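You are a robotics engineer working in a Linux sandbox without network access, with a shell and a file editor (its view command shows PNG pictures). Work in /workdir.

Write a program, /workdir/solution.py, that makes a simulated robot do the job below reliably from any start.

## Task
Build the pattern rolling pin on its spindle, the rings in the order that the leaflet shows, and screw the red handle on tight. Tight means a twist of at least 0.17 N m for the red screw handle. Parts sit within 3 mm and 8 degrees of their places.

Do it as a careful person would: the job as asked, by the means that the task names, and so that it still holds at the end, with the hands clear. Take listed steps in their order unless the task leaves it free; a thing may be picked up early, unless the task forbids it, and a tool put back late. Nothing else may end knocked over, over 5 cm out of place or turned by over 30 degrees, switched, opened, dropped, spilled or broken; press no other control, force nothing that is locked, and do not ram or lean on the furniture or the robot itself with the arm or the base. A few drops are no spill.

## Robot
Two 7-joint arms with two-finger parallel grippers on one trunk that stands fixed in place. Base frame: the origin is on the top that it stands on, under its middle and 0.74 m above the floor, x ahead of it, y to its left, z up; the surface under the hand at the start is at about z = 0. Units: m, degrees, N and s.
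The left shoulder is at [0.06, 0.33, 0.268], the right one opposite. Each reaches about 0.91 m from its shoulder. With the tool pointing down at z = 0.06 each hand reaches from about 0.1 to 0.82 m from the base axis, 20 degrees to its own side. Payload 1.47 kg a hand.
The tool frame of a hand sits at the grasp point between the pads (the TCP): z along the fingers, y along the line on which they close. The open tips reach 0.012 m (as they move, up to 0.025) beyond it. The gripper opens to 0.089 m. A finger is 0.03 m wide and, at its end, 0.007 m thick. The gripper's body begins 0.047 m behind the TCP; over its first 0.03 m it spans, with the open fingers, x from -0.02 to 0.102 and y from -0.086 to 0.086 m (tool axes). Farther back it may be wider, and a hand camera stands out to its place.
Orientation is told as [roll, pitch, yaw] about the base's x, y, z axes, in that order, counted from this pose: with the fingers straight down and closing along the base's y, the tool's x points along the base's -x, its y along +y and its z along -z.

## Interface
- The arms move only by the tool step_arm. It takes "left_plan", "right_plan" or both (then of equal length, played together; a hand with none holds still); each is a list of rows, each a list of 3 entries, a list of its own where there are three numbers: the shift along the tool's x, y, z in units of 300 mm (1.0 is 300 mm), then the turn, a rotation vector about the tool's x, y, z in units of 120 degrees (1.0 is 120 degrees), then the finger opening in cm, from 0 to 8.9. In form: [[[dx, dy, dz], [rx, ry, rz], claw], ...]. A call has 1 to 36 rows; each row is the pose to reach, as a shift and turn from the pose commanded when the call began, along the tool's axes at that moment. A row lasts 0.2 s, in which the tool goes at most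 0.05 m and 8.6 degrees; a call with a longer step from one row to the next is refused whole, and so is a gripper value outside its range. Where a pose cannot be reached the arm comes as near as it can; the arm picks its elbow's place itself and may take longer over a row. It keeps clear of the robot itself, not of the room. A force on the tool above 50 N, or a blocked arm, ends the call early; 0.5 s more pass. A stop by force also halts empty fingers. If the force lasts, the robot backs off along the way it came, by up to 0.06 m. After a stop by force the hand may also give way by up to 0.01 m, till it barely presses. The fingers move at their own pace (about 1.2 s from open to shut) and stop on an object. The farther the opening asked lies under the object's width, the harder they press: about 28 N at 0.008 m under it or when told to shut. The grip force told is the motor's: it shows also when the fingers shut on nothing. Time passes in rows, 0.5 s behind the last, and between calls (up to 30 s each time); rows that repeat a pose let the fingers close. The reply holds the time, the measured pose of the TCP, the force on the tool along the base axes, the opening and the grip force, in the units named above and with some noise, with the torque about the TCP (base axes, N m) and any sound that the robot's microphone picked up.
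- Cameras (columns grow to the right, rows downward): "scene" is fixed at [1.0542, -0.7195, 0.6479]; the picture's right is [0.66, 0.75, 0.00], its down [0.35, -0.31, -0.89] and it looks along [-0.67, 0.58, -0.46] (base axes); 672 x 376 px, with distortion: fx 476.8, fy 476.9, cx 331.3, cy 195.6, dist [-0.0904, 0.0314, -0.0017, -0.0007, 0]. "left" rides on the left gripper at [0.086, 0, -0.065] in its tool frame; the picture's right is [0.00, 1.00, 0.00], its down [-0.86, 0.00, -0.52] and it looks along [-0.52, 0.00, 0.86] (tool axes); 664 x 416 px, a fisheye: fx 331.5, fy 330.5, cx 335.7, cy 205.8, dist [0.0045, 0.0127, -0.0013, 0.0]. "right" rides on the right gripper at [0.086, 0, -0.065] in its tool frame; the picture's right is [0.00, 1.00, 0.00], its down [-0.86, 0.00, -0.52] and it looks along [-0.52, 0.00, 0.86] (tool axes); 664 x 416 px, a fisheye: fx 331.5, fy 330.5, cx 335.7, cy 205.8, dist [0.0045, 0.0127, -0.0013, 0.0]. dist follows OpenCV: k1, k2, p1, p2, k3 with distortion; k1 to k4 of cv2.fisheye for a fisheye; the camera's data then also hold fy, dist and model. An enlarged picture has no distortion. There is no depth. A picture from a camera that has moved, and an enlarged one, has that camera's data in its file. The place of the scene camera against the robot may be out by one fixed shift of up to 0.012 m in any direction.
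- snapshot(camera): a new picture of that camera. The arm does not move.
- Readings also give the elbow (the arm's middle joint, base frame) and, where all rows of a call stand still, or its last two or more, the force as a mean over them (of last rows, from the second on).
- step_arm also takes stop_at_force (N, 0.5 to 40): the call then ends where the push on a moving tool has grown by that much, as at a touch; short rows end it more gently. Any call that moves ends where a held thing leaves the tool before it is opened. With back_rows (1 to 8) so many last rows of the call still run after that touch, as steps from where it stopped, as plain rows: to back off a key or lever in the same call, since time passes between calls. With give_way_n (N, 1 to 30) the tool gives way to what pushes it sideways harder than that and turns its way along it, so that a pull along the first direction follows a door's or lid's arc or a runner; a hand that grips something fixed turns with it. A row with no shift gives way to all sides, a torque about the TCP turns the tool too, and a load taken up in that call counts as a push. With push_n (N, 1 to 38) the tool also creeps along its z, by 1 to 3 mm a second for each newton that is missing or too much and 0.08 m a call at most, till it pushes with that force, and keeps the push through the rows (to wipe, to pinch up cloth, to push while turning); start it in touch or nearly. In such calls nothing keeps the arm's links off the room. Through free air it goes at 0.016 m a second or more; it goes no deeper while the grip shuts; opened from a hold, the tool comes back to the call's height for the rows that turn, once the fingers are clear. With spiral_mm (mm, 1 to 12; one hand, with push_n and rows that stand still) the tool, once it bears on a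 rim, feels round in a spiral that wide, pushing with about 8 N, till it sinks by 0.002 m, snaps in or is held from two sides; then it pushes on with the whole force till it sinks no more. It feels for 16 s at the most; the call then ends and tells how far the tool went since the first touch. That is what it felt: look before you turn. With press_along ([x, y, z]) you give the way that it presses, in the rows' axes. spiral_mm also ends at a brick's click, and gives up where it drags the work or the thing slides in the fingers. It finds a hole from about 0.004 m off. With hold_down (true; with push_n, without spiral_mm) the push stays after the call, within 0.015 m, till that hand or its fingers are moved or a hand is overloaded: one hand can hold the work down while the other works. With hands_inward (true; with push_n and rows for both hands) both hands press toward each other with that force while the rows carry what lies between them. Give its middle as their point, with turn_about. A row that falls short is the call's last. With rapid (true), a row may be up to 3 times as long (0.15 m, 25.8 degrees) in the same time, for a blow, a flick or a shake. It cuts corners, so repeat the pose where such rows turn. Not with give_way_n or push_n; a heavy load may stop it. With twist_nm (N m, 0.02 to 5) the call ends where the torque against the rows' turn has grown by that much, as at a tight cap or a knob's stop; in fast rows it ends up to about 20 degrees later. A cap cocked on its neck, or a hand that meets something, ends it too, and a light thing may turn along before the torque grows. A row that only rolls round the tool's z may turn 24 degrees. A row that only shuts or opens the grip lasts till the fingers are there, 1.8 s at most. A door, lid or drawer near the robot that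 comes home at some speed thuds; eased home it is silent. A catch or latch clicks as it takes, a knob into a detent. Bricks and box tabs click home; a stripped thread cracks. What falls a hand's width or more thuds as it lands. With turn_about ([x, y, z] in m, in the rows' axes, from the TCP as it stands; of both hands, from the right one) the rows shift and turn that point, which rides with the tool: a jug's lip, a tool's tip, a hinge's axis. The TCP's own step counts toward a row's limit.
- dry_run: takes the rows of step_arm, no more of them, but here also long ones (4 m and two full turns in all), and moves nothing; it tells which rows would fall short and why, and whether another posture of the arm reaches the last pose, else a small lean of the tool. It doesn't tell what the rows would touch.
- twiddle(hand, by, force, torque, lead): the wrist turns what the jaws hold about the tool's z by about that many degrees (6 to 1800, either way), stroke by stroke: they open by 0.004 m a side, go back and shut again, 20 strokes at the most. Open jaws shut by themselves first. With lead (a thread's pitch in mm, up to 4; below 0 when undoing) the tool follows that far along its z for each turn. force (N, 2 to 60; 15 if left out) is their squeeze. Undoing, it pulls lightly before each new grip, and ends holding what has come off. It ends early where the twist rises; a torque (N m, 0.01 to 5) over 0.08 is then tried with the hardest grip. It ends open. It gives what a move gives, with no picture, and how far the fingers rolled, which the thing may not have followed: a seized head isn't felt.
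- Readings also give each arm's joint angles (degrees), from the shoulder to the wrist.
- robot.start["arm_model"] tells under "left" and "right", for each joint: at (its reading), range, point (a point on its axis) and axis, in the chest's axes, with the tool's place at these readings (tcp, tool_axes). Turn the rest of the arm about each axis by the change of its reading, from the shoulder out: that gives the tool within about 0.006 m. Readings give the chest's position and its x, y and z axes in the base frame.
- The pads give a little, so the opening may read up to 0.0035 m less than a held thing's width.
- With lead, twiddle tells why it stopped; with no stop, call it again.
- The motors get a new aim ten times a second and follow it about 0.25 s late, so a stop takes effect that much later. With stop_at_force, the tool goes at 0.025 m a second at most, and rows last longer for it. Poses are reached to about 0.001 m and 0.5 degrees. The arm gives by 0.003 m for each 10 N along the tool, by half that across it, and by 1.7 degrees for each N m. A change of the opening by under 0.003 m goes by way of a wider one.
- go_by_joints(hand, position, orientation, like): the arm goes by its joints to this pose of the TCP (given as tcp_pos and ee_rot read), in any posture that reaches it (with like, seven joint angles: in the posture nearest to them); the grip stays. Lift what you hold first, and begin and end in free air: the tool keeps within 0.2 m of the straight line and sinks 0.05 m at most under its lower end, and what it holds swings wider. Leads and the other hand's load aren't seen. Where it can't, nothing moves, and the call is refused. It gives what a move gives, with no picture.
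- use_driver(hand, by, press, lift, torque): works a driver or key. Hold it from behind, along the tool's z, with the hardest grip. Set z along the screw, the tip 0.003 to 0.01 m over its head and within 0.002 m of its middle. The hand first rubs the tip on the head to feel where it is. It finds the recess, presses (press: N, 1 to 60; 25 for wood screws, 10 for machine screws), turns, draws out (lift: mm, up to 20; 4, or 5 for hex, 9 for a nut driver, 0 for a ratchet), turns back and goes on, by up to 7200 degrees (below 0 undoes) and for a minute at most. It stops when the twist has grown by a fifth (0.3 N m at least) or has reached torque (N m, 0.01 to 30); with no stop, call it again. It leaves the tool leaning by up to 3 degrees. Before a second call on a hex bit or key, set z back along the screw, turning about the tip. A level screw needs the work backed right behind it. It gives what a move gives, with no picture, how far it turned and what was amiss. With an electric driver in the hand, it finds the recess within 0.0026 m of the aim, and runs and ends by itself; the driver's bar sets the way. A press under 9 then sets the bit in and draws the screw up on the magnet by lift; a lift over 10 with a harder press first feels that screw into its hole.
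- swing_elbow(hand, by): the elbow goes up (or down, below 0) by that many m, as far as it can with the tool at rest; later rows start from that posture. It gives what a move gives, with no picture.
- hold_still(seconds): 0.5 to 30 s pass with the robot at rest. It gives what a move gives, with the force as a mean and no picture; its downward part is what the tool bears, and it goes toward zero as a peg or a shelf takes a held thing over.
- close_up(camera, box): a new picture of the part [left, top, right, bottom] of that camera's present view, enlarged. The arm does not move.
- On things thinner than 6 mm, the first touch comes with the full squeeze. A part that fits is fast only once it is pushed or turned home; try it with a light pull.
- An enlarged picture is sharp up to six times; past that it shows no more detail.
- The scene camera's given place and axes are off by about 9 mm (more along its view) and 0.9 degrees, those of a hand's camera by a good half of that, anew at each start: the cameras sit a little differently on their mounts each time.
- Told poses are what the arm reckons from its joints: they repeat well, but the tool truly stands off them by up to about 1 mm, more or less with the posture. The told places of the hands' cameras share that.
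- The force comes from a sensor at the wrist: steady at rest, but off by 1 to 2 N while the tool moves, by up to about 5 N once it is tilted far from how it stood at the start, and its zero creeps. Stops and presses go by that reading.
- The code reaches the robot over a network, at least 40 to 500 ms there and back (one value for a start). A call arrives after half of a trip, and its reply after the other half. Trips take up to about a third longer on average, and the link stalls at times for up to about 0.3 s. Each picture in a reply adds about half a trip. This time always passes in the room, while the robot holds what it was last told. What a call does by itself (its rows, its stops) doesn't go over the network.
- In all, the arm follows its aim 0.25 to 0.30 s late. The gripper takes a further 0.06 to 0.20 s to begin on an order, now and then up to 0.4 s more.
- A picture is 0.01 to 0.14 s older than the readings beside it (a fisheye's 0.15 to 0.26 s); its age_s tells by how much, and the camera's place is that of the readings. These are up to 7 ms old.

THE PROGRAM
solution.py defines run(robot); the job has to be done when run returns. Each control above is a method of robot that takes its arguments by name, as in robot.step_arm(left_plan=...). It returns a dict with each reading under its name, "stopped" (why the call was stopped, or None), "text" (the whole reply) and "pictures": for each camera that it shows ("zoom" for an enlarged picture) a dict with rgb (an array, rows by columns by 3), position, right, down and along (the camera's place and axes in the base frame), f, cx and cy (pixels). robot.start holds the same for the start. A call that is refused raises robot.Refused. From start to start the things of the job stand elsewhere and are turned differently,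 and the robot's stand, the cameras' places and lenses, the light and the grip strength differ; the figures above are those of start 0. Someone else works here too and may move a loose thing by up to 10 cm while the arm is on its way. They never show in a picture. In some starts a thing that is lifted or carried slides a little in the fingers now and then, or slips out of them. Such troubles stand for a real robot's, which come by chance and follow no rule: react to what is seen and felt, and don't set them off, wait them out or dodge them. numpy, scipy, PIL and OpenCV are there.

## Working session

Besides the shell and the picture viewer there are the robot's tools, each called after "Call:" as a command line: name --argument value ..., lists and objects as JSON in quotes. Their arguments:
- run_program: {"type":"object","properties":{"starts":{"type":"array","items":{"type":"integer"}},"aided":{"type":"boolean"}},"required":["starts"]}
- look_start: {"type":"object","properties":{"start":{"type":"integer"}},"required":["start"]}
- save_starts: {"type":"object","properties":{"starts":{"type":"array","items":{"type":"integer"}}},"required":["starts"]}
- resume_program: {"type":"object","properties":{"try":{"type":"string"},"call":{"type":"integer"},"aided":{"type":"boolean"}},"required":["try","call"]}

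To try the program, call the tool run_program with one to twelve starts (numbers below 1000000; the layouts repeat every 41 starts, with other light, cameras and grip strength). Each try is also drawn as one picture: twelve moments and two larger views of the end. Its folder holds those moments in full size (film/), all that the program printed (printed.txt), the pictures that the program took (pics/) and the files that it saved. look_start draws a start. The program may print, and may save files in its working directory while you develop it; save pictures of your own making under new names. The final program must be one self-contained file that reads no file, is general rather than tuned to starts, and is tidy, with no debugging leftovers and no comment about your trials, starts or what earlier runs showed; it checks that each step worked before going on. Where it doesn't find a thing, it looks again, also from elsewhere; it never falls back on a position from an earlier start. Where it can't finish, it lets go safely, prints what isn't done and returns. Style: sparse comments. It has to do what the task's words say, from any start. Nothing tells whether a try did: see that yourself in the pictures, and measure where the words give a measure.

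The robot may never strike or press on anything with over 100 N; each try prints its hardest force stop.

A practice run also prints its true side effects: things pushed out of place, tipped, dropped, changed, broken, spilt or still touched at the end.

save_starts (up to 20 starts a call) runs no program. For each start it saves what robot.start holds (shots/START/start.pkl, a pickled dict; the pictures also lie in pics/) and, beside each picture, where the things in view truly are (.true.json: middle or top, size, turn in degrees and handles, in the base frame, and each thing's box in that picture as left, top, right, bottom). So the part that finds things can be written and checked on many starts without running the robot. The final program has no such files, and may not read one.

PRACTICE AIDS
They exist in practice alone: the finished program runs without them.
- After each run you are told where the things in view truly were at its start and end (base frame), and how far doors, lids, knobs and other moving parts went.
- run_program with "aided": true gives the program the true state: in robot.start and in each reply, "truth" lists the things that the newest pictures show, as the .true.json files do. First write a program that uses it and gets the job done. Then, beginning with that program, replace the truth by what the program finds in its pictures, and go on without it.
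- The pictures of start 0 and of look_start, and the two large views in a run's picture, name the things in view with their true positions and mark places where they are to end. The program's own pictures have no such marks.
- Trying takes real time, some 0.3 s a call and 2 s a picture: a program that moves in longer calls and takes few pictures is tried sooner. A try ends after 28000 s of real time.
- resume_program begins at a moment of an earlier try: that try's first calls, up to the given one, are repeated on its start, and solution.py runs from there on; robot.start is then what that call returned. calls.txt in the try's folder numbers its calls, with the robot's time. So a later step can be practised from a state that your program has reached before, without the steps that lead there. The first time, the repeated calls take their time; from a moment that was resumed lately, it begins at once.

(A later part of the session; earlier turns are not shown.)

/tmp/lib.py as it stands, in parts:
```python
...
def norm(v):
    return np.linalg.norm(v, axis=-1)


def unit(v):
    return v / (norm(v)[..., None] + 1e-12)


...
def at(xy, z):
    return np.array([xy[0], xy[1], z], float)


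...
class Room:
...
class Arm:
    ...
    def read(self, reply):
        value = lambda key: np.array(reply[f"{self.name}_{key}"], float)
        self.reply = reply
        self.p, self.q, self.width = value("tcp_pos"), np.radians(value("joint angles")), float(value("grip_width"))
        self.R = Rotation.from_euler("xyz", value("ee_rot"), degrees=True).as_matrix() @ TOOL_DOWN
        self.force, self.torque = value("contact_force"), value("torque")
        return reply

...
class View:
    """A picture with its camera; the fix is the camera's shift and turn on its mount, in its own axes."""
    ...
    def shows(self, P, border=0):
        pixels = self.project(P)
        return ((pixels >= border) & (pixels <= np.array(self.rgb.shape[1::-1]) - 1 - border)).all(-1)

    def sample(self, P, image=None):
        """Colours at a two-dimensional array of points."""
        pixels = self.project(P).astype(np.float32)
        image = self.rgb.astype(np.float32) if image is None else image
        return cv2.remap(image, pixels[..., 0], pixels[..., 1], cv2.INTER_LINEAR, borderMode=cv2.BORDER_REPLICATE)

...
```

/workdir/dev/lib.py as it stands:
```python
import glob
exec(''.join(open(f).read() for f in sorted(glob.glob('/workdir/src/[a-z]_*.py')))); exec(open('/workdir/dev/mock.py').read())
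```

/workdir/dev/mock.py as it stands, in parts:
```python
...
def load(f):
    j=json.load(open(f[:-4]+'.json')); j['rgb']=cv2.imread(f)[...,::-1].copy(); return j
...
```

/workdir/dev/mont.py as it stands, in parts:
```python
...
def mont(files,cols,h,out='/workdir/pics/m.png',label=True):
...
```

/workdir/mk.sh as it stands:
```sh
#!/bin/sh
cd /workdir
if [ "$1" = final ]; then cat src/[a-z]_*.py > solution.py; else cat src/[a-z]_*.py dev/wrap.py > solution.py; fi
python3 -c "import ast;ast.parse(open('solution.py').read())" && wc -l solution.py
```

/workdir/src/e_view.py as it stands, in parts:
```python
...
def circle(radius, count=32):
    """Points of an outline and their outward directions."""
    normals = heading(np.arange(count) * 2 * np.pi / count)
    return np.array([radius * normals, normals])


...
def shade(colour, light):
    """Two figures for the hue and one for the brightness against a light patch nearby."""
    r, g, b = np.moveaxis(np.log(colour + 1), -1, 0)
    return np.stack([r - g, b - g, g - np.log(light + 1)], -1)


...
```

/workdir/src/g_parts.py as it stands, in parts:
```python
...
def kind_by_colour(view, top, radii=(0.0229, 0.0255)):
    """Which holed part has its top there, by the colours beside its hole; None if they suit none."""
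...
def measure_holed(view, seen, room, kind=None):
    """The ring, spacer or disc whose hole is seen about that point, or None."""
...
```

View /workdir/runs/034_start40/film.png

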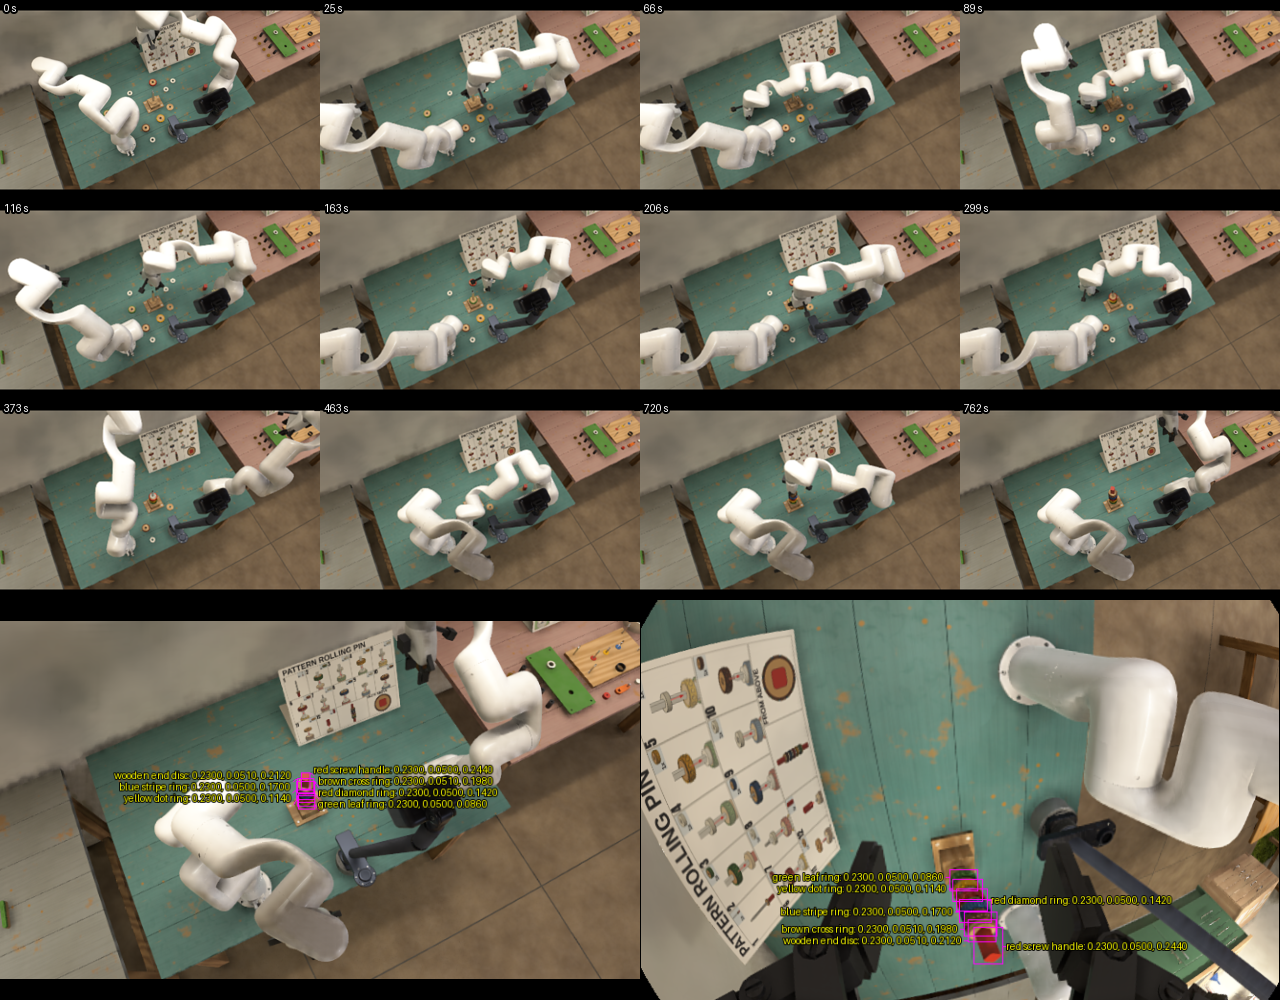

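Call:
run_program --starts '[393452,621097,70816,963893,464710,448485,455140,71981,139815,244083,671259,621316]'

```text
start 393452: the program ran to its end; ended at 621 s after 264 calls; force stops 0; side effects: none; picture: runs/035_start393452/film.png
truly, at the start (base frame, m): green leaf ring middle [0.595, 0.055, 0.009], turned 26.0 degrees; white spacer middle [0.158, 0.024, 0.005], turned 8.0 degrees; yellow dot ring middle [0.354, 0.049, 0.009], turned 125.0 degrees; white spacer middle [0.519, 0.039, 0.005], turned -168.0 degrees; red diamond ring middle [0.454, -0.228, 0.009], turned 151.0 degrees; white spacer middle [0.284, -0.294, 0.005], turned 150.0 degrees; blue stripe ring middle [0.261, 0.118, 0.009], turned 93.0 degrees; white spacer middle [0.72, -0.123, 0.005], turned -176.0 degrees; brown cross ring middle [0.234, -0.096, 0.009], turned 83.0 degrees; wooden end disc middle [0.594, -0.114, 0.005], turned 120.0 degrees; red screw handle middle [0.468, -0.16, 0.028], turned 74.0 degrees; square spindle middle [0.4, -0.07, 0.123], turned 0.0 degrees; pin leaflet middle [0.674, 0.318, 0.133], turned -6.0 degrees
truly, at the end (base frame, m): green leaf ring middle [0.4, -0.07, 0.086], turned -1.0 degrees; white spacer middle [0.4, -0.07, 0.1], turned -1.0 degrees; yellow dot ring middle [0.4, -0.07, 0.114], turned 179.0 degrees; white spacer middle [0.401, -0.07, 0.128], turned 180.0 degrees; red diamond ring middle [0.4, -0.07, 0.142], turned 178.0 degrees; white spacer middle [0.401, -0.07, 0.156], turned -180.0 degrees; blue stripe ring middle [0.401, -0.07, 0.17], turned 90.0 degrees; white spacer middle [0.401, -0.07, 0.184], turned 179.0 degrees; brown cross ring middle [0.401, -0.07, 0.198], turned 89.0 degrees; wooden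 end disc middle [0.401, -0.07, 0.212], turned 179.0 degrees; red screw handle middle [0.4, -0.07, 0.244], turned 62.0 degrees
The leaflet's order: green, spacer, yellow, spacer, red, spacer, blue, spacer, brown, disc, handle
The handle: it does not lie where it seemed to.
The rolling pin is built and its handle is tight.

start 621097: the program ran to its end; ended at 766 s after 408 calls; force stops 0; side effects: none; picture: runs/035_start621097/film.png
truly, at the start (base frame, m): green leaf ring middle [0.268, -0.052, 0.009], turned -77.0 degrees; white spacer middle [0.245, 0.128, 0.005], turned -29.0 degrees; yellow dot ring middle [0.439, -0.209, 0.009], turned -111.0 degrees; white spacer middle [0.373, 0.025, 0.005], turned -117.0 degrees; red diamond ring middle [0.666, -0.067, 0.009], turned 12.0 degrees; white spacer middle [0.383, 0.135, 0.005], turned 22.0 degrees; blue stripe ring middle [0.512, 0.1, 0.009], turned -92.0 degrees; white spacer middle [0.608, 0.132, 0.005], turned -33.0 degrees; brown cross ring middle [0.22, -0.171, 0.009], turned -107.0 degrees; wooden end disc middle [0.52, -0.24, 0.005], turned 103.0 degrees; red screw handle middle [0.552, -0.114, 0.028], turned -3.0 degrees; square spindle middle [0.4, -0.07, 0.123], turned 0.0 degrees; pin leaflet middle [0.516, 0.317, 0.133], turned -9.0 degrees
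truly, at the end (base frame, m): green leaf ring middle [0.4, -0.07, 0.086], turned 90.0 degrees; white spacer middle [0.4, -0.07, 0.1], turned -90.0 degrees; yellow dot ring middle [0.401, -0.071, 0.114], turned -90.0 degrees; white spacer middle [0.4, -0.07, 0.156], turned -90.0 degrees; red diamond ring middle [0.4, -0.07, 0.142], turned 0.0 degrees; white spacer middle [0.401, -0.071, 0.128], turned 0.0 degrees; blue stripe ring middle [0.4, -0.07, 0.17], turned -91.0 degrees; white spacer middle [0.401, -0.07, 0.184], turned -1.0 degrees; brown cross ring middle [0.4, -0.071, 0.198], turned -91.0 degrees; wooden end disc middle [0.401, -0.071, 0.212], turned 88.0 degrees; red screw handle middle [0.4, -0.07, 0.244], turned -27.0 degrees; pin leaflet middle [0.516, 0.317, 0.133], turned -9.0 degrees
The leaflet's order: green, spacer, yellow, spacer, red, spacer, blue, spacer, brown, disc, handle
The green part: it does not go on to the square shaft.
The green part: it does not go on to the square shaft.
The green part: it does not go on to the square shaft.
The green part: it is no longer where it was.
The rolling pin is built and its handle is tight.

start 70816: the program ran to its end; ended at 584 s after 267 calls; force stops 0; side effects: none; picture: runs/035_start70816/film.png
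truly, at the start (base frame, m): green leaf ring middle [0.217, -0.046, 0.009], turned -2.0 degrees; white spacer middle [0.292, -0.14, 0.005], turned -176.0 degrees; yellow dot ring middle [0.75, 0.015, 0.009], turned 118.0 degrees; white spacer middle [0.618, -0.095, 0.005], turned 148.0 degrees; red diamond ring middle [0.531, -0.07, 0.009], turned -98.0 degrees; white spacer middle [0.234, 0.04, 0.005], turned -162.0 degrees; blue stripe ring middle [0.554, 0.086, 0.009], turned 104.0 degrees; white spacer middle [0.461, 0.148, 0.005], turned -5.0 degrees; brown cross ring middle [0.365, 0.087, 0.009], turned 22.0 degrees; wooden end disc middle [0.479, -0.189, 0.005], turned 6.0 degrees; red screw handle middle [0.458, 0.076, 0.028], turned 105.0 degrees; square spindle middle [0.4, -0.07, 0.123], turned 0.0 degrees; pin leaflet middle [0.561, 0.318, 0.133], turned -7.0 degrees
truly, at the end (base frame, m): green leaf ring middle [0.4, -0.07, 0.086], turned -3.0 degrees; white spacer middle [0.4, -0.07, 0.128], turned 180.0 degrees; yellow dot ring middle [0.4, -0.07, 0.114], turned 89.0 degrees; white spacer middle [0.4, -0.07, 0.156], turned 180.0 degrees; red diamond ring middle [0.4, -0.07, 0.142], turned -90.0 degrees; white spacer middle [0.4, -0.07, 0.1], turned 177.0 degrees; blue stripe ring middle [0.4, -0.07, 0.17], turned 89.0 degrees; white spacer middle [0.4, -0.07, 0.184], turned -2.0 degrees; brown cross ring middle [0.4, -0.07, 0.198], turned -1.0 degrees; wooden end disc middle [0.4, -0.07, 0.212], turned -2.0 degrees; red screw handle middle [0.4, -0.07, 0.244], turned 61.0 degrees
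The leaflet's order: green, spacer, yellow, spacer, red, spacer, blue, spacer, brown, disc, handle
The rolling pin is built and its handle is tight.

start 963893: the program ran to its end; ended at 653 s after 329 calls; force stops 0; side effects: none; picture: runs/035_start963893/film.png
truly, at the start (base frame, m): green leaf ring middle [0.072, 0.169, 0.009], turned 98.0 degrees; white spacer middle [0.193, 0.189, 0.005], turned 75.0 degrees; yellow dot ring middle [0.175, -0.252, 0.009], turned -172.0 degrees; white spacer middle [0.275, -0.096, 0.005], turned 90.0 degrees; red diamond ring middle [0.132, 0.057, 0.009], turned -37.0 degrees; white spacer middle [0.173, 0.379, 0.005], turned -139.0 degrees; blue stripe ring middle [0.291, 0.177, 0.009], turned 43.0 degrees; white spacer middle [0.387, -0.095, 0.005], turned -157.0 degrees; brown cross ring middle [0.324, -0.182, 0.009], turned -48.0 degrees; wooden end disc middle [0.324, 0.055, 0.005], turned -147.0 degrees; red screw handle middle [0.119, -0.092, 0.028], turned -28.0 degrees; pin leaflet middle [0.593, -0.226, 0.133], turned -89.0 degrees; square spindle middle [0.23, 0.05, 0.123], turned -90.0 degrees
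truly, at the end (base frame, m): green leaf ring middle [0.23, 0.051, 0.086], turned -1.0 degrees; yellow dot ring middle [0.23, 0.05, 0.114], turned -1.0 degrees; red diamond ring middle [0.23, 0.05, 0.142], turned -90.0 degrees; white spacer middle [0.23, 0.051, 0.184], turned 179.0 degrees; blue stripe ring middle [0.23, 0.051, 0.17], turned -1.0 degrees; brown cross ring middle [0.23, 0.051, 0.198], turned -1.0 degrees; wooden end disc middle [0.23, 0.051, 0.212], turned -92.0 degrees; red screw handle middle [0.23, 0.05, 0.244], turned -121.0 degrees
The leaflet's order: green, spacer, yellow, spacer, red, spacer, blue, spacer, brown, disc, handle
The green part: it is no longer where it was.
The rolling pin is built and its handle is tight.

start 464710: the program ran to its end; ended at 551 s after 267 calls; force stops 0; side effects: none; picture: runs/035_start464710/film.png
truly, at the start (base frame, m): green leaf ring middle [0.595, 0.055, 0.009], turned 26.0 degrees; white spacer middle [0.158, 0.024, 0.005], turned 8.0 degrees; yellow dot ring middle [0.354, 0.049, 0.009], turned 125.0 degrees; white spacer middle [0.519, 0.039, 0.005], turned -168.0 degrees; red diamond ring middle [0.454, -0.228, 0.009], turned 151.0 degrees; white spacer middle [0.284, -0.294, 0.005], turned 150.0 degrees; blue stripe ring middle [0.261, 0.118, 0.009], turned 93.0 degrees; white spacer middle [0.72, -0.123, 0.005], turned -176.0 degrees; brown cross ring middle [0.234, -0.096, 0.009], turned 83.0 degrees; wooden end disc middle [0.594, -0.114, 0.005], turned 120.0 degrees; red screw handle middle [0.468, -0.16, 0.028], turned 74.0 degrees; square spindle middle [0.4, -0.07, 0.123], turned 0.0 degrees
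truly, at the end (base frame, m): green leaf ring middle [0.4, -0.071, 0.086], turned 0.0 degrees; white spacer middle [0.4, -0.07, 0.1], turned 0.0 degrees; yellow dot ring middle [0.4, -0.07, 0.114], turned 180.0 degrees; white spacer middle [0.4, -0.07, 0.128], turned 179.0 degrees; red diamond ring middle [0.4, -0.07, 0.142], turned 179.0 degrees; white spacer middle [0.4, -0.071, 0.156], turned 177.0 degrees; blue stripe ring middle [0.4, -0.071, 0.17], turned 89.0 degrees; white spacer middle [0.4, -0.07, 0.184], turned 179.0 degrees; brown cross ring middle [0.4, -0.07, 0.198], turned 88.0 degrees; wooden end disc middle [0.4, -0.07, 0.212], turned 178.0 degrees; red screw handle middle [0.4, -0.07, 0.244], turned 62.0 degrees
The leaflet's order: green, spacer, yellow, spacer, red, spacer, blue, spacer, brown, disc, handle
The blue part: the fingers did not get it.
The rolling pin is built and its handle is tight.

start 448485: the program ran to its end; ended at 606 s after 285 calls; force stops 0; side effects: none; picture: runs/035_start448485/film.png
truly, at the start (base frame, m): green leaf ring middle [0.239, 0.161, 0.009], turned 28.0 degrees; white spacer middle [0.413, -0.273, 0.005], turned -111.0 degrees; yellow dot ring middle [0.664, -0.031, 0.009], turned 109.0 degrees; white spacer middle [0.603, -0.128, 0.005], turned 131.0 degrees; red diamond ring middle [0.436, -0.195, 0.009], turned -172.0 degrees; white spacer middle [0.147, -0.178, 0.005], turned 75.0 degrees; blue stripe ring middle [0.235, 0.012, 0.009], turned -113.0 degrees; white spacer middle [0.489, -0.02, 0.005], turned 56.0 degrees; brown cross ring middle [0.399, 0.134, 0.009], turned 132.0 degrees; wooden end disc middle [0.303, -0.159, 0.005], turned 118.0 degrees; red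 screw handle middle [0.392, 0.026, 0.028], turned -73.0 degrees; square spindle middle [0.4, -0.07, 0.123], turned 0.0 degrees; pin leaflet middle [0.553, 0.355, 0.133], turned 0.0 degrees
truly, at the end (base frame, m): green leaf ring middle [0.4, -0.07, 0.086], turned 3.0 degrees; white spacer middle [0.4, -0.07, 0.1], turned -87.0 degrees; yellow dot ring middle [0.4, -0.07, 0.114], turned 179.0 degrees; white spacer middle [0.4, -0.07, 0.128], turned 179.0 degrees; red diamond ring middle [0.4, -0.07, 0.142], turned -179.0 degrees; white spacer middle [0.4, -0.07, 0.156], turned -179.0 degrees; blue stripe ring middle [0.4, -0.07, 0.17], turned 179.0 degrees; white spacer middle [0.4, -0.07, 0.184], turned -1.0 degrees; brown cross ring middle [0.4, -0.07, 0.198], turned 89.0 degrees; wooden end disc middle [0.4, -0.07, 0.212], turned 178.0 degrees; red screw handle middle [0.4, -0.07, 0.244], turned -123.0 degrees
The leaflet's order: green, spacer, yellow, spacer, red, spacer, blue, spacer, brown, disc, handle
Making room: the fingers did not get it.
The rolling pin is built and its handle is tight.

start 455140: the program ran to its end; ended at 614 s after 327 calls; force stops 0; side effects: none; picture: runs/035_start455140/film.png
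truly, at the start (base frame, m): green leaf ring middle [0.306, 0.363, 0.009], turned -64.0 degrees; white spacer middle [0.009, 0.163, 0.005], turned 2.0 degrees; yellow dot ring middle [0.116, 0.052, 0.009], turned -145.0 degrees; white spacer middle [0.331, -0.153, 0.005], turned 113.0 degrees; red diamond ring middle [0.381, -0.017, 0.009], turned -98.0 degrees; white spacer middle [0.378, 0.163, 0.005], turned 59.0 degrees; blue stripe ring middle [0.174, 0.363, 0.009], turned -145.0 degrees; white spacer middle [0.293, -0.078, 0.005], turned 17.0 degrees; brown cross ring middle [0.1, 0.169, 0.009], turned 178.0 degrees; wooden end disc middle [0.162, -0.043, 0.005], turned -130.0 degrees; red screw handle middle [0.176, -0.326, 0.028], turned -115.0 degrees; square spindle middle [0.23, 0.05, 0.123], turned -90.0 degrees; pin leaflet middle [0.55, -0.242, 0.133], turned -92.0 degrees
truly, at the end (base frame, m): green leaf ring middle [0.23, 0.05, 0.086], turned -90.0 degrees; white spacer middle [0.23, 0.05, 0.184], turned -2.0 degrees; yellow dot ring middle [0.231, 0.05, 0.114], turned 179.0 degrees; red diamond ring middle [0.23, 0.05, 0.142], turned -89.0 degrees; blue stripe ring middle [0.23, 0.05, 0.17], turned -179.0 degrees; brown cross ring middle [0.23, 0.05, 0.198], turned 87.0 degrees; wooden end disc middle [0.23, 0.05, 0.212], turned 178.0 degrees; red screw handle middle [0.23, 0.05, 0.244], turned -138.0 degrees
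The leaflet's order: green, spacer, yellow, spacer, red, spacer, blue, spacer, brown, disc, handle
The spacer part: the fingers did not get it.
The rolling pin is built and its handle is tight.

start 71981: the program ran to its end; ended at 1115 s after 806 calls; force stops 0; side effects: none; picture: runs/035_start71981/film.png
truly, at the start (base frame, m): green leaf ring middle [0.539, -0.207, 0.009], turned -96.0 degrees; white spacer middle [0.305, -0.27, 0.005], turned 150.0 degrees; yellow dot ring middle [0.351, 0.141, 0.009], turned -158.0 degrees; white spacer middle [0.754, -0.103, 0.005], turned 111.0 degrees; red diamond ring middle [0.703, 0.035, 0.009], turned -124.0 degrees; white spacer middle [0.176, 0.014, 0.005], turned -173.0 degrees; blue stripe ring middle [0.415, -0.158, 0.009], turned 29.0 degrees; white spacer middle [0.486, 0.065, 0.005], turned 58.0 degrees; brown cross ring middle [0.358, 0.053, 0.009], turned 90.0 degrees; wooden end disc middle [0.493, 0.162, 0.005], turned -130.0 degrees; red screw handle middle [0.592, -0.015, 0.028], turned 77.0 degrees; square spindle middle [0.5, -0.07, 0.123], turned 0.0 degrees
truly, at the end (base frame, m): green leaf ring middle [0.5, -0.07, 0.086], turned 0.0 degrees; yellow dot ring middle [0.5, -0.07, 0.114], turned -177.0 degrees; red diamond ring middle [0.5, -0.07, 0.142], turned -91.0 degrees; blue stripe ring middle [0.5, -0.07, 0.169], turned 2.0 degrees; brown cross ring middle [0.5, -0.07, 0.197], turned 89.0 degrees; wooden end disc middle [0.493, 0.162, 0.005], turned -130.0 degrees; red screw handle middle [0.592, -0.015, 0.028], turned 77.0 degrees; square spindle middle [0.5, -0.07, 0.123], turned 0.0 degrees
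The leaflet's order: green, spacer, yellow, spacer, red, spacer, blue, spacer, brown, disc, handle
The disc part: it is no longer where it was.
The disc part: it is no longer where it was.
The disc part: it is no longer where it was.
The disc part: it is no longer where it was.
The disc part: it is no longer where it was.
Looking round: the right arm cannot get there.
Looking round: the right arm cannot get there.
Looking round: the right arm cannot get there.
The disc part: it is no longer where it was.
Looking round: the right arm cannot get there.
Looking round: the right arm cannot get there.
Looking round: the right arm cannot get there.
The disc part: the right arm cannot get there.
The disc part: the right arm cannot get there.
The disc part: the fingers did not get it.
The disc part: it is no longer where it was.
The disc part: it is no longer where it was.
The disc part: it is no longer where it was.
The disc part: it is no longer where it was.
The disc part: it is no longer where it was.
Not done: the disc part could not be fitted. Not fitted: disc, handle.

start 139815: the program ran to its end; ended at 589 s after 257 calls; force stops 0; side effects: none; picture: runs/035_start139815/film.png
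truly, at the start (base frame, m): green leaf ring middle [0.193, -0.102, 0.009], turned 156.0 degrees; white spacer middle [0.509, -0.046, 0.005], turned 174.0 degrees; yellow dot ring middle [0.641, -0.159, 0.009], turned 104.0 degrees; white spacer middle [0.347, 0.056, 0.005], turned 97.0 degrees; red diamond ring middle [0.587, 0.099, 0.009], turned -53.0 degrees; white spacer middle [0.337, -0.154, 0.005], turned -119.0 degrees; blue stripe ring middle [0.488, 0.057, 0.009], turned -3.0 degrees; white spacer middle [0.696, -0.074, 0.005], turned -40.0 degrees; brown cross ring middle [0.439, 0.156, 0.009], turned -132.0 degrees; wooden end disc middle [0.115, 0.016, 0.005], turned -178.0 degrees; red screw handle middle [0.544, -0.146, 0.028], turned -10.0 degrees; square spindle middle [0.4, -0.07, 0.123], turned 0.0 degrees; pin leaflet middle [0.572, 0.336, 0.133], turned 2.0 degrees
truly, at the end (base frame, m): green leaf ring middle [0.4, -0.07, 0.086], turned -179.0 degrees; white spacer middle [0.4, -0.07, 0.156], turned 179.0 degrees; yellow dot ring middle [0.399, -0.07, 0.114], turned 88.0 degrees; white spacer middle [0.399, -0.07, 0.1], turned 91.0 degrees; red diamond ring middle [0.4, -0.07, 0.142], turned -89.0 degrees; white spacer middle [0.399, -0.07, 0.128], turned -92.0 degrees; blue stripe ring middle [0.4, -0.07, 0.17], turned 0.0 degrees; white spacer middle [0.4, -0.07, 0.184], turned -1.0 degrees; brown cross ring middle [0.4, -0.07, 0.198], turned -92.0 degrees; wooden end disc middle [0.4, -0.07, 0.212], turned 178.0 degrees; red screw handle middle [0.4, -0.07, 0.244], turned -28.0 degrees; pin leaflet middle [0.572, 0.336, 0.133], turned 2.0 degrees
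The leaflet's order: green, spacer, yellow, spacer, red, spacer, blue, spacer, brown, disc, handle
The rolling pin is built and its handle is tight.

start 244083: the program ran to its end; ended at 563 s after 362 calls; force stops 0; side effects: none; picture: runs/035_start244083/film.png
truly, at the start (base frame, m): green leaf ring middle [0.425, 0.079, 0.009], turned -100.0 degrees; white spacer middle [0.391, 0.347, 0.005], turned -55.0 degrees; yellow dot ring middle [0.407, 0.229, 0.009], turned -167.0 degrees; white spacer middle [0.011, 0.09, 0.005], turned 26.0 degrees; red diamond ring middle [0.109, 0.184, 0.009], turned 74.0 degrees; white spacer middle [0.284, 0.32, 0.005], turned 30.0 degrees; blue stripe ring middle [0.284, 0.405, 0.009], turned -133.0 degrees; white spacer middle [0.239, 0.043, 0.005], turned 103.0 degrees; brown cross ring middle [0.224, -0.107, 0.009], turned -133.0 degrees; wooden end disc middle [0.103, 0.097, 0.005], turned 116.0 degrees; red screw handle middle [0.45, 0.0, 0.028], turned -57.0 degrees; pin leaflet middle [0.605, -0.053, 0.133], turned -83.0 degrees; square spindle middle [0.23, 0.2, 0.123], turned -90.0 degrees
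truly, at the end (base frame, m): green leaf ring middle [0.23, 0.2, 0.086], turned -90.0 degrees; white spacer middle [0.23, 0.2, 0.156], turned -1.0 degrees; yellow dot ring middle [0.23, 0.2, 0.114], turned 179.0 degrees; white spacer middle [-0.039, 0.049, 0.005], turned 30.0 degrees; red diamond ring middle [0.23, 0.2, 0.142], turned 89.0 degrees; white spacer middle [0.23, 0.2, 0.128], turned -1.0 degrees; blue stripe ring middle [0.23, 0.2, 0.17], turned -90.0 degrees; white spacer middle [0.23, 0.2, 0.1], turned 90.0 degrees; brown cross ring middle [0.224, -0.107, 0.009], turned -133.0 degrees; wooden end disc middle [0.103, 0.097, 0.005], turned 116.0 degrees; red screw handle middle [0.45, 0.0, 0.028], turned -57.0 degrees; square spindle middle [0.23, 0.2, 0.123], turned -90.0 degrees
The leaflet's order: green, spacer, yellow, spacer, red, spacer, blue, spacer, brown, disc, handle
The spacer part: it slipped out of the fingers.
The spacer part: there is no free way for the right arm.
The spacer part: the fingers did not get it.
The spacer part: the right arm cannot get there.
The spacer part: the right arm falls short.
The spacer part: the right arm falls short.
The spacer part: the right arm falls short.
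The spacer part: the right arm falls short.
The spacer part: the right arm falls short.
The spacer part: the right arm falls short.
The spacer part: the right arm falls short.
The spacer part: the right arm falls short.
The spacer part: the right arm falls short.
The spacer part: the right arm falls short.
The spacer part: the right arm falls short.
The spacer part: the right arm falls short.
The spacer part: the right arm falls short.
Not done: the spacer part could not be fitted. Not fitted: brown, spacer, disc, handle.
Standing clear: the right arm falls short.
Standing clear: the right arm falls short.
Standing clear: the right arm falls short.

start 671259: the program ran to its end; ended at 653 s after 352 calls; force stops 0; side effects: none; picture: runs/035_start671259/film.png
truly, at the start (base frame, m): green leaf ring middle [0.258, 0.084, 0.009], turned 110.0 degrees; white spacer middle [0.395, -0.017, 0.005], turned -153.0 degrees; yellow dot ring middle [0.579, -0.144, 0.009], turned -52.0 degrees; white spacer middle [0.825, 0.102, 0.005], turned 169.0 degrees; red diamond ring middle [0.847, -0.073, 0.009], turned 28.0 degrees; white spacer middle [0.61, 0.078, 0.005], turned 3.0 degrees; blue stripe ring middle [0.316, -0.11, 0.009], turned -177.0 degrees; white spacer middle [0.361, 0.115, 0.005], turned -120.0 degrees; brown cross ring middle [0.701, 0.07, 0.009], turned 112.0 degrees; wooden end disc middle [0.538, 0.042, 0.005], turned -105.0 degrees; red screw handle middle [0.601, -0.029, 0.028], turned -157.0 degrees; square spindle middle [0.5, -0.07, 0.123], turned 0.0 degrees; pin leaflet middle [0.666, 0.299, 0.133], turned 0.0 degrees
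truly, at the end (base frame, m): green leaf ring middle [0.5, -0.07, 0.086], turned 88.0 degrees; yellow dot ring middle [0.5, -0.071, 0.114], turned 1.0 degrees; white spacer middle [0.5, -0.07, 0.184], turned 179.0 degrees; red diamond ring middle [0.499, -0.071, 0.142], turned 90.0 degrees; blue stripe ring middle [0.5, -0.07, 0.17], turned 180.0 degrees; brown cross ring middle [0.499, -0.071, 0.198], turned 89.0 degrees; wooden end disc middle [0.499, -0.07, 0.212], turned 179.0 degrees; red screw handle middle [0.5, -0.071, 0.244], turned 149.0 degrees
The leaflet's order: green, spacer, yellow, spacer, red, spacer, blue, spacer, brown, disc, handle
The spacer part: it slipped out of the fingers.
The rolling pin is built and its handle is tight.

start 621316: the program ran to its end; ended at 602 s after 302 calls; force stops 0; side effects: none; picture: runs/035_start621316/film.png
truly, at the start (base frame, m): green leaf ring middle [0.444, 0.084, 0.009], turned 76.0 degrees; white spacer middle [0.119, -0.135, 0.005], turned -148.0 degrees; yellow dot ring middle [0.553, 0.078, 0.009], turned 136.0 degrees; white spacer middle [0.519, -0.13, 0.005], turned -59.0 degrees; red diamond ring middle [0.458, -0.207, 0.009], turned -93.0 degrees; white spacer middle [0.362, -0.198, 0.005], turned -90.0 degrees; blue stripe ring middle [0.216, -0.039, 0.009], turned 59.0 degrees; white spacer middle [0.594, -0.203, 0.005], turned -2.0 degrees; brown cross ring middle [0.316, 0.076, 0.009], turned -175.0 degrees; wooden end disc middle [0.487, -0.021, 0.005], turned 80.0 degrees; red screw handle middle [0.692, -0.242, 0.028], turned -43.0 degrees; square spindle middle [0.4, -0.07, 0.123], turned 0.0 degrees; pin leaflet middle [0.588, 0.324, 0.133], turned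 -2.0 degrees
truly, at the end (base frame, m): green leaf ring middle [0.399, -0.07, 0.086], turned 89.0 degrees; white spacer middle [0.4, -0.071, 0.184], turned 90.0 degrees; yellow dot ring middle [0.4, -0.071, 0.114], turned -179.0 degrees; white spacer middle [0.4, -0.07, 0.128], turned -91.0 degrees; red diamond ring middle [0.4, -0.07, 0.142], turned -91.0 degrees; white spacer middle [0.4, -0.07, 0.1], turned -94.0 degrees; blue stripe ring middle [0.4, -0.07, 0.17], turned -2.0 degrees; white spacer middle [0.4, -0.07, 0.156], turned -1.0 degrees; brown cross ring middle [0.4, -0.07, 0.198], turned 178.0 degrees; wooden end disc middle [0.4, -0.07, 0.212], turned 87.0 degrees; red screw handle middle [0.4, -0.07, 0.244], turned -39.0 degrees; pin leaflet middle [0.588, 0.324, 0.133], turned -2.0 degrees
The leaflet's order: green, spacer, yellow, spacer, red, spacer, blue, spacer, brown, disc, handle
The green part: it slipped out of the fingers.
The rolling pin is built and its handle is tight.
```

```bash
cd /workdir; ./mk.sh; cat dev/mont.py; ls runs/035_start71981/pics/*.png | wc -l; ls runs/035_start71981/pics/*.png | sed 's/.*\///' | tr '\n' ' '
```

```text
1851 solution.py
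import sys,cv2,numpy as np,glob
def mont(files,cols,h,out='/workdir/pics/m.png',label=True):
    ims=[]
    for f in files:
        im=cv2.imread(f) if isinstance(f,str) else f
        im=cv2.resize(im,None,fx=h/im.shape[0],fy=h/im.shape[0],interpolation=cv2.INTER_AREA)
        if isinstance(f,str) and label: cv2.putText(im,f.split('/')[-1][:-4],(3,14),0,.45,(255,0,255),1)
        ims.append(im)
    w=max(i.shape[1] for i in ims)
    ims=[np.pad(i,((0,0),(0,w-i.shape[1]),(0,0))) for i in ims]
    ims+=[ims[0]*0]*(-len(ims)%cols)
    cv2.imwrite(out,np.vstack([np.hstack(ims[i:i+cols]) for i in range(0,len(ims),cols)]))
if __name__=='__main__':
    mont(sum([sorted(glob.glob(a)) for a in sys.argv[3:]],[]),int(sys.argv[1]),int(sys.argv[2]))
161
000_left.png 000_right.png 000_scene.png 010_right.png 011_zoom.png 012_zoom.png 013_zoom.png 014_zoom.png 015_zoom.png 016_zoom.png 017_zoom.png 018_zoom.png 019_zoom.png 021_zoom.png 022_zoom.png 026_right.png 027_zoom.png 032_right.png 033_zoom.png 037_right.png 038_zoom.png 043_zoom.png 044_zoom.png 050_right.png 061_zoom.png 067_zoom.png 073_right.png 085_zoom.png 091_zoom.png 097_right.png 107_zoom.png 113_zoom.png 119_right.png 129_zoom.png 136_zoom.png 141_right.png 156_right.png 166_zoom.png 172_zoom.png 178_right.png 186_zoom.png 192_zoom.png 199_right.png 208_zoom.png 213_zoom.png 220_right.png 235_right.png 244_zoom.png 250_zoom.png 254_right.png 262_zoom.png 268_zoom.png 271_right.png 274_right.png 278_right.png 284_right.png 291_right.png 295_right.png 296_zoom.png 304_left.png 305_zoom.png 306_zoom.png 315_right.png 316_zoom.png 320_right.png 323_right.png 324_zoom.png 334_right.png 341_right.png 352_right.png 353_zoom.png 362_left.png 363_zoom.png 364_zoom.png 365_zoom.png 366_zoom.png 370_left.png 371_zoom.png 375_left.png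 376_zoom.png 377_zoom.png 384_right.png 389_right.png 390_zoom.png 394_right.png 395_zoom.png 402_right.png 403_right.png 410_right.png 411_right.png 418_right.png 419_right.png 424_right.png 425_right.png 429_right.png 430_zoom.png 441_right.png 442_right.png 447_right.png 448_zoom.png 449_zoom.png 456_right.png 457_zoom.png 458_zoom.png 459_zoom.png 467_right.png 468_zoom.png 546_left.png 547_zoom.png 548_zoom.png 556_left.png 557_zoom.png 558_zoom.png 559_zoom.png 562_left.png 563_zoom.png 569_right.png 570_zoom.png 578_right.png 579_zoom.png 580_zoom.png 586_right.png 587_right.png 591_right.png 592_zoom.png 593_zoom.png 594_zoom.png 601_right.png 602_zoom.png 603_zoom.png 604_zoom.png 612_right.png 613_zoom.png 681_left.png 682_zoom.png 690_left.png 706_left.png 720_right.png 721_zoom.png 724_right.png 725_zoom.png 726_zoom.png 789_right.png 799_right.png 800_zoom.png 801_zoom.png 802_zoom.png 812_right.png 813_right.png 819_right.png 820_right.png 826_right.png 827_zoom.png 831_right.png 832_zoom.png 838_right.png 839_right.png 848_left.png 849_left.png 863_left.png 864_left.png 
```

View /workdir/runs/035_start71981/film.png

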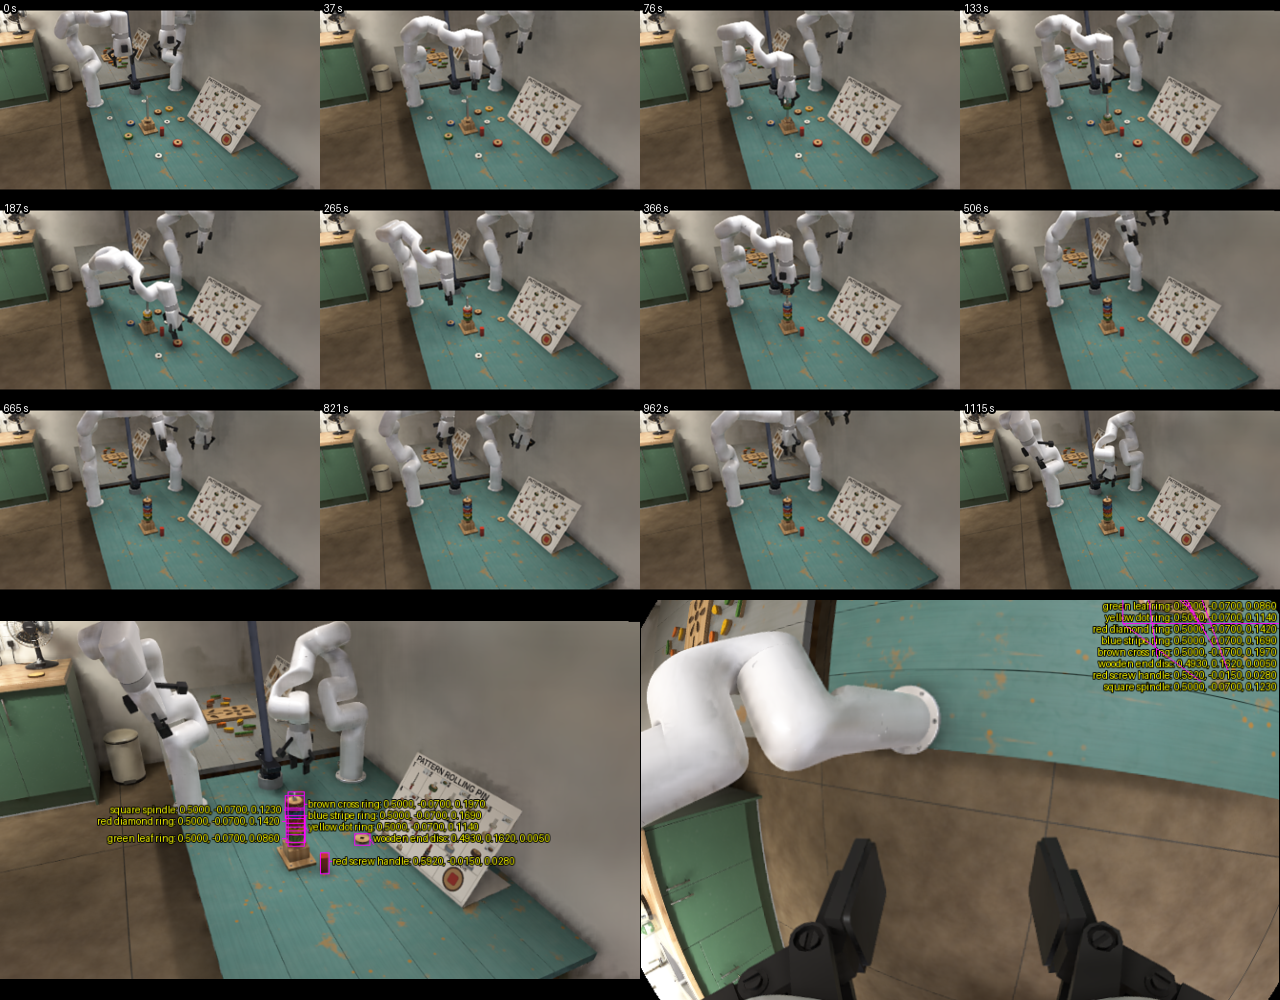

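```bash
cd /workdir && cat > /tmp/a.py <<'E'
exec(open('dev/lib.py').read())
R='runs/035_start71981/pics/'
P=np.array([.493,.162,.010]); ims=[]
room=Room()
for f in sorted(glob.glob(R+'*.png')):
    if 'scene' in f: continue
    v=View(load(f))
    if v.shows(P,10):
        part=measure_holed(v,P,room)
        pk=measure_holed(v,P,room,'disc')
        top=at(pk.xy,.01) if pk else P
        away=circle(1)[1]; away=away[away@unit((top-v.eye)*[1,1,0])>-.2]
        cols=[np.median(v.sample(top+r*away),0).round() for r in (.0135,.0198,.0229,.0255)]
        print(f[-14:],'d %.2f'%norm(P-v.eye),part and part.kind,pk and pk.xy,kind_by_colour(v,top),*cols, [shade(c,cols[0][1]).round(2) for c in cols[2:]])
        ims.append(f)
mont(ims[:12],4,230)
E
python3 /tmp/a.py 2>&1 | head -40
```

```text
s/000_left.png d 0.52 disc [0.4946 0.1567] disc [241. 186. 132.] [234. 179. 121.] [206. 174. 132.] [123. 130. 109.] [array([ 0.17, -0.27, -0.07], dtype=float32), array([-0.05, -0.17, -0.36], dtype=float32)]
/000_right.png d 0.59 disc [0.489  0.1535] disc [243. 185. 127.] [229. 177. 125.] [153. 144. 116.] [102. 122. 110.] [array([ 0.06, -0.21, -0.25], dtype=float32), array([-0.18, -0.1 , -0.41], dtype=float32)]
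/010_right.png d 0.57 disc [0.4871 0.1632] disc [268. 210. 156.] [257. 200. 147.] [211. 183. 148.] [127. 140. 121.] [array([ 0.14, -0.21, -0.14], dtype=float32), array([-0.1 , -0.14, -0.4 ], dtype=float32)]
s/017_zoom.png d 0.57 disc [0.4874 0.1614] disc [258. 201. 147.] [244. 187. 134.] [251. 194. 141.] [100. 129. 121.] [array([ 0.26, -0.32, -0.04], dtype=float32), array([-0.25, -0.06, -0.44], dtype=float32)]
/026_right.png d 0.45 disc [0.4907 0.1535] disc [256. 195. 136.] [251. 192. 134.] [196. 172. 131.] [114. 135. 121.] [array([ 0.13, -0.27, -0.12], dtype=float32), array([-0.17, -0.11, -0.37], dtype=float32)]
/032_right.png d 0.51 disc [0.4976 0.1619] disc [265. 206. 145.] [253. 198. 140.] [205. 181. 139.] [133. 146. 126.] [array([ 0.12, -0.26, -0.13], dtype=float32), array([-0.09, -0.15, -0.34], dtype=float32)]
s/044_zoom.png d 1.49 None None None [111. 147. 138.] [114. 150. 141.] [116. 151. 142.] [117. 152. 143.] [array([-0.26, -0.06,  0.03], dtype=float32), array([-0.26, -0.06,  0.03], dtype=float32)]
/050_right.png d 0.45 None None spacer [88. 94. 86.] [120. 138. 128.] [150. 152. 141.] [171. 161. 150.] [array([-0.01, -0.07,  0.48], dtype=float32), array([ 0.06, -0.07,  0.53], dtype=float32)]
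s/061_zoom.png d 0.45 disc [0.4953 0.1631] disc [287. 222. 159.] [275. 208. 146.] [267. 217. 166.] [119. 150. 138.] [array([ 0.21, -0.27, -0.02], dtype=float32), array([-0.23, -0.08, -0.39], dtype=float32)]
/097_right.png d 0.19 disc [0.4845 0.1673] disc [299. 230. 158.] [292. 222. 150.] [152. 176. 154.] [127. 175. 164.] [array([-0.15, -0.13, -0.27], dtype=float32), array([-0.32, -0.06, -0.27], dtype=float32)]
/141_right.png d 0.31 disc [0.4981 0.1616] disc [244. 188. 132.] [233. 178. 124.] [190. 168. 132.] [108. 136. 124.] [array([ 0.12, -0.24, -0.11], dtype=float32), array([-0.23, -0.09, -0.32], dtype=float32)]
/220_right.png d 0.44 None [0.4991 0.1587] None [245. 190. 134.] [216. 173. 126.] [179. 162. 128.] [0. 0. 0.] [array([ 0.1 , -0.23, -0.16], dtype=float32), array([ 0.  ,  0.  , -5.25], dtype=float32)]
/254_right.png d 0.24 None None None [155. 181. 164.] [135. 180. 167.] [134. 177. 166.] [134. 177. 166.] [array([-0.28, -0.06, -0.02], dtype=float32), array([-0.28, -0.06, -0.02], dtype=float32)]
/274_right.png d 0.54 disc [0.4928 0.1688] disc [256. 203. 151.] [247. 195. 146.] [199. 174. 140.] [116. 127. 113.] [array([ 0.13, -0.22, -0.15], dtype=float32), array([-0.09, -0.12, -0.47], dtype=float32)]
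/278_right.png d 0.69 disc [0.4975 0.1617] disc [267. 205. 148.] [250. 194. 143.] [207. 181. 142.] [140. 148. 125.] [array([ 0.13, -0.24, -0.12], dtype=float32), array([-0.06, -0.17, -0.32], dtype=float32)]
/284_right.png d 0.59 disc [0.4845 0.1656] disc [254. 200. 140.] [245. 195. 139.] [198. 179. 140.] [130. 145. 126.] [array([ 0.1 , -0.24, -0.11], dtype=float32), array([-0.11, -0.14, -0.32], dtype=float32)]
/291_right.png d 0.72 None None None [35. 36. 34.] [37. 37. 35.] [35. 37. 34.] [35. 37. 34.] [array([-0.05, -0.08,  0.03], dtype=float32), array([-0.05, -0.08,  0.03], dtype=float32)]
/295_right.png d 0.83 disc [0.4958 0.1619] disc [247. 191. 135.] [227. 183. 135.] [193. 164. 128.] [151. 144. 119.] [array([ 0.16, -0.25, -0.15], dtype=float32), array([ 0.05, -0.19, -0.28], dtype=float32)]
s/304_left.png d 0.58 disc [0.4862 0.156 ] disc [240. 205. 153.] [236. 194. 146.] [190. 177. 146.] [131. 152. 137.] [array([ 0.07, -0.19, -0.15], dtype=float32), array([-0.15, -0.1 , -0.3 ], dtype=float32)]
/315_right.png d 0.56 disc [0.4864 0.1663] disc [258. 204. 149.] [249. 198. 146.] [179. 166. 137.] [115. 137. 123.] [array([ 0.07, -0.19, -0.21], dtype=float32), array([-0.17, -0.11, -0.4 ], dtype=float32)]
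s/316_zoom.png d 0.56 disc [0.4858 0.1636] disc [251. 194. 138.] [243. 186. 130.] [244. 186. 130.] [ 99. 129. 121.] [array([ 0.27, -0.36, -0.04], dtype=float32), array([-0.26, -0.06, -0.41], dtype=float32)]
/323_right.png d 0.58 disc [0.4879 0.1624] disc [262. 205. 149.] [250. 196. 142.] [206. 182. 145.] [126. 140. 122.] [array([ 0.12, -0.23, -0.12], dtype=float32), array([-0.1 , -0.14, -0.38], dtype=float32)]
s/324_zoom.png d 0.58 disc [0.4884 0.1609] disc [263. 204. 147.] [253. 194. 136.] [257. 198. 141.] [103. 134. 125.] [array([ 0.26, -0.34, -0.03], dtype=float32), array([-0.26, -0.07, -0.42], dtype=float32)]
/334_right.png d 0.70 None None None [38. 38. 36.] [41. 42. 40.] [41. 42. 40.] [42. 42. 41.] [array([-0.02, -0.05,  0.1 ], dtype=float32), array([ 0.  , -0.02,  0.1 ], dtype=float32)]
/341_right.png d 0.76 None None None [36. 34. 32.] [36. 36. 33.] [37. 37. 34.] [38. 38. 36.] [array([ 0.  , -0.08,  0.08], dtype=float32), array([ 0.  , -0.05,  0.11], dtype=float32)]
/352_right.png d 0.59 disc [0.4845 0.1659] disc [254. 199. 141.] [244. 194. 139.] [193. 173. 136.] [128. 145. 128.] [array([ 0.11, -0.24, -0.14], dtype=float32), array([-0.12, -0.12, -0.31], dtype=float32)]
s/353_zoom.png d 0.59 disc [0.4854 0.1649] disc [257. 195. 137.] [252. 188. 128.] [249. 185. 125.] [102. 135. 127.] [array([ 0.3 , -0.39, -0.05], dtype=float32), array([-0.28, -0.06, -0.37], dtype=float32)]
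s/362_left.png d 0.58 disc [0.4862 0.1558] disc [227. 206. 153.] [225. 196. 145.] [191. 184. 152.] [131. 154. 137.] [array([ 0.04, -0.19, -0.11], dtype=float32), array([-0.16, -0.12, -0.29], dtype=float32)]
s/363_zoom.png d 0.58 disc [0.4879 0.156 ] disc [243. 192. 140.] [234. 183. 130.] [236. 184. 131.] [103. 134. 127.] [array([ 0.25, -0.34, -0.04], dtype=float32), array([-0.26, -0.05, -0.36], dtype=float32)]
s/370_left.png d 0.72 disc [0.5004 0.1705] disc [234. 200. 141.] [231. 186. 129.] [226. 191. 141.] [197. 178. 139.] [array([ 0.17, -0.3 , -0.05], dtype=float32), array([ 0.1 , -0.25, -0.12], dtype=float32)]
s/371_zoom.png d 0.72 None None disc [245. 184. 121.] [243. 178. 116.] [244. 180. 117.] [244. 179. 118.] [array([ 0.3 , -0.43, -0.02], dtype=float32), array([ 0.31, -0.41, -0.03], dtype=float32)]
s/375_left.png d 0.56 disc [0.4955 0.1675] disc [237. 194. 143.] [229. 184. 136.] [193. 173. 137.] [122. 132. 115.] [array([ 0.11, -0.23, -0.11], dtype=float32), array([-0.08, -0.14, -0.38], dtype=float32)]
s/376_zoom.png d 0.56 disc [0.4945 0.1672] disc [254. 204. 147.] [240. 191. 134.] [243. 192. 137.] [ 95. 124. 117.] [array([ 0.23, -0.34, -0.06], dtype=float32), array([-0.26, -0.06, -0.49], dtype=float32)]
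/389_right.png d 0.54 disc [0.4926 0.1684] disc [254. 202. 151.] [244. 194. 143.] [199. 173. 138.] [117. 128. 112.] [array([ 0.14, -0.22, -0.15], dtype=float32), array([-0.09, -0.13, -0.45], dtype=float32)]
s/390_zoom.png d 0.54 disc [0.4916 0.167 ] disc [253. 205. 149.] [244. 193. 139.] [247. 197. 143.] [ 93. 123. 114.] [array([ 0.23, -0.32, -0.04], dtype=float32), array([-0.28, -0.08, -0.51], dtype=float32)]
/394_right.png d 0.57 disc [0.4873 0.1631] disc [260. 206. 152.] [249. 197. 146.] [204. 178. 143.] [123. 138. 122.] [array([ 0.14, -0.22, -0.15], dtype=float32), array([-0.11, -0.12, -0.4 ], dtype=float32)]
/402_right.png d 0.34 disc [0.4862 0.1624] disc [343. 266. 184.] [321. 256. 181.] [248. 235. 187.] [162. 203. 184.] [array([ 0.05, -0.23, -0.12], dtype=float32), array([-0.22, -0.1 , -0.27], dtype=float32)]
/403_right.png d 0.34 disc [0.4862 0.1624] disc [349. 271. 187.] [323. 256. 181.] [246. 236. 189.] [164. 204. 185.] [array([ 0.04, -0.22, -0.14], dtype=float32), array([-0.22, -0.1 , -0.28], dtype=float32)]
/410_right.png d 0.37 disc [0.4845 0.1646] disc [350. 266. 182.] [320. 258. 191.] [220. 224. 187.] [159. 209. 194.] [array([-0.02, -0.18, -0.17], dtype=float32), array([-0.27, -0.07, -0.24], dtype=float32)]
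/411_right.png d 0.37 disc [0.4845 0.1647] disc [347. 265. 182.] [322. 257. 191.] [218. 222. 190.] [159. 208. 194.] [array([-0.02, -0.15, -0.18], dtype=float32), array([-0.27, -0.07, -0.24], dtype=float32)]
```

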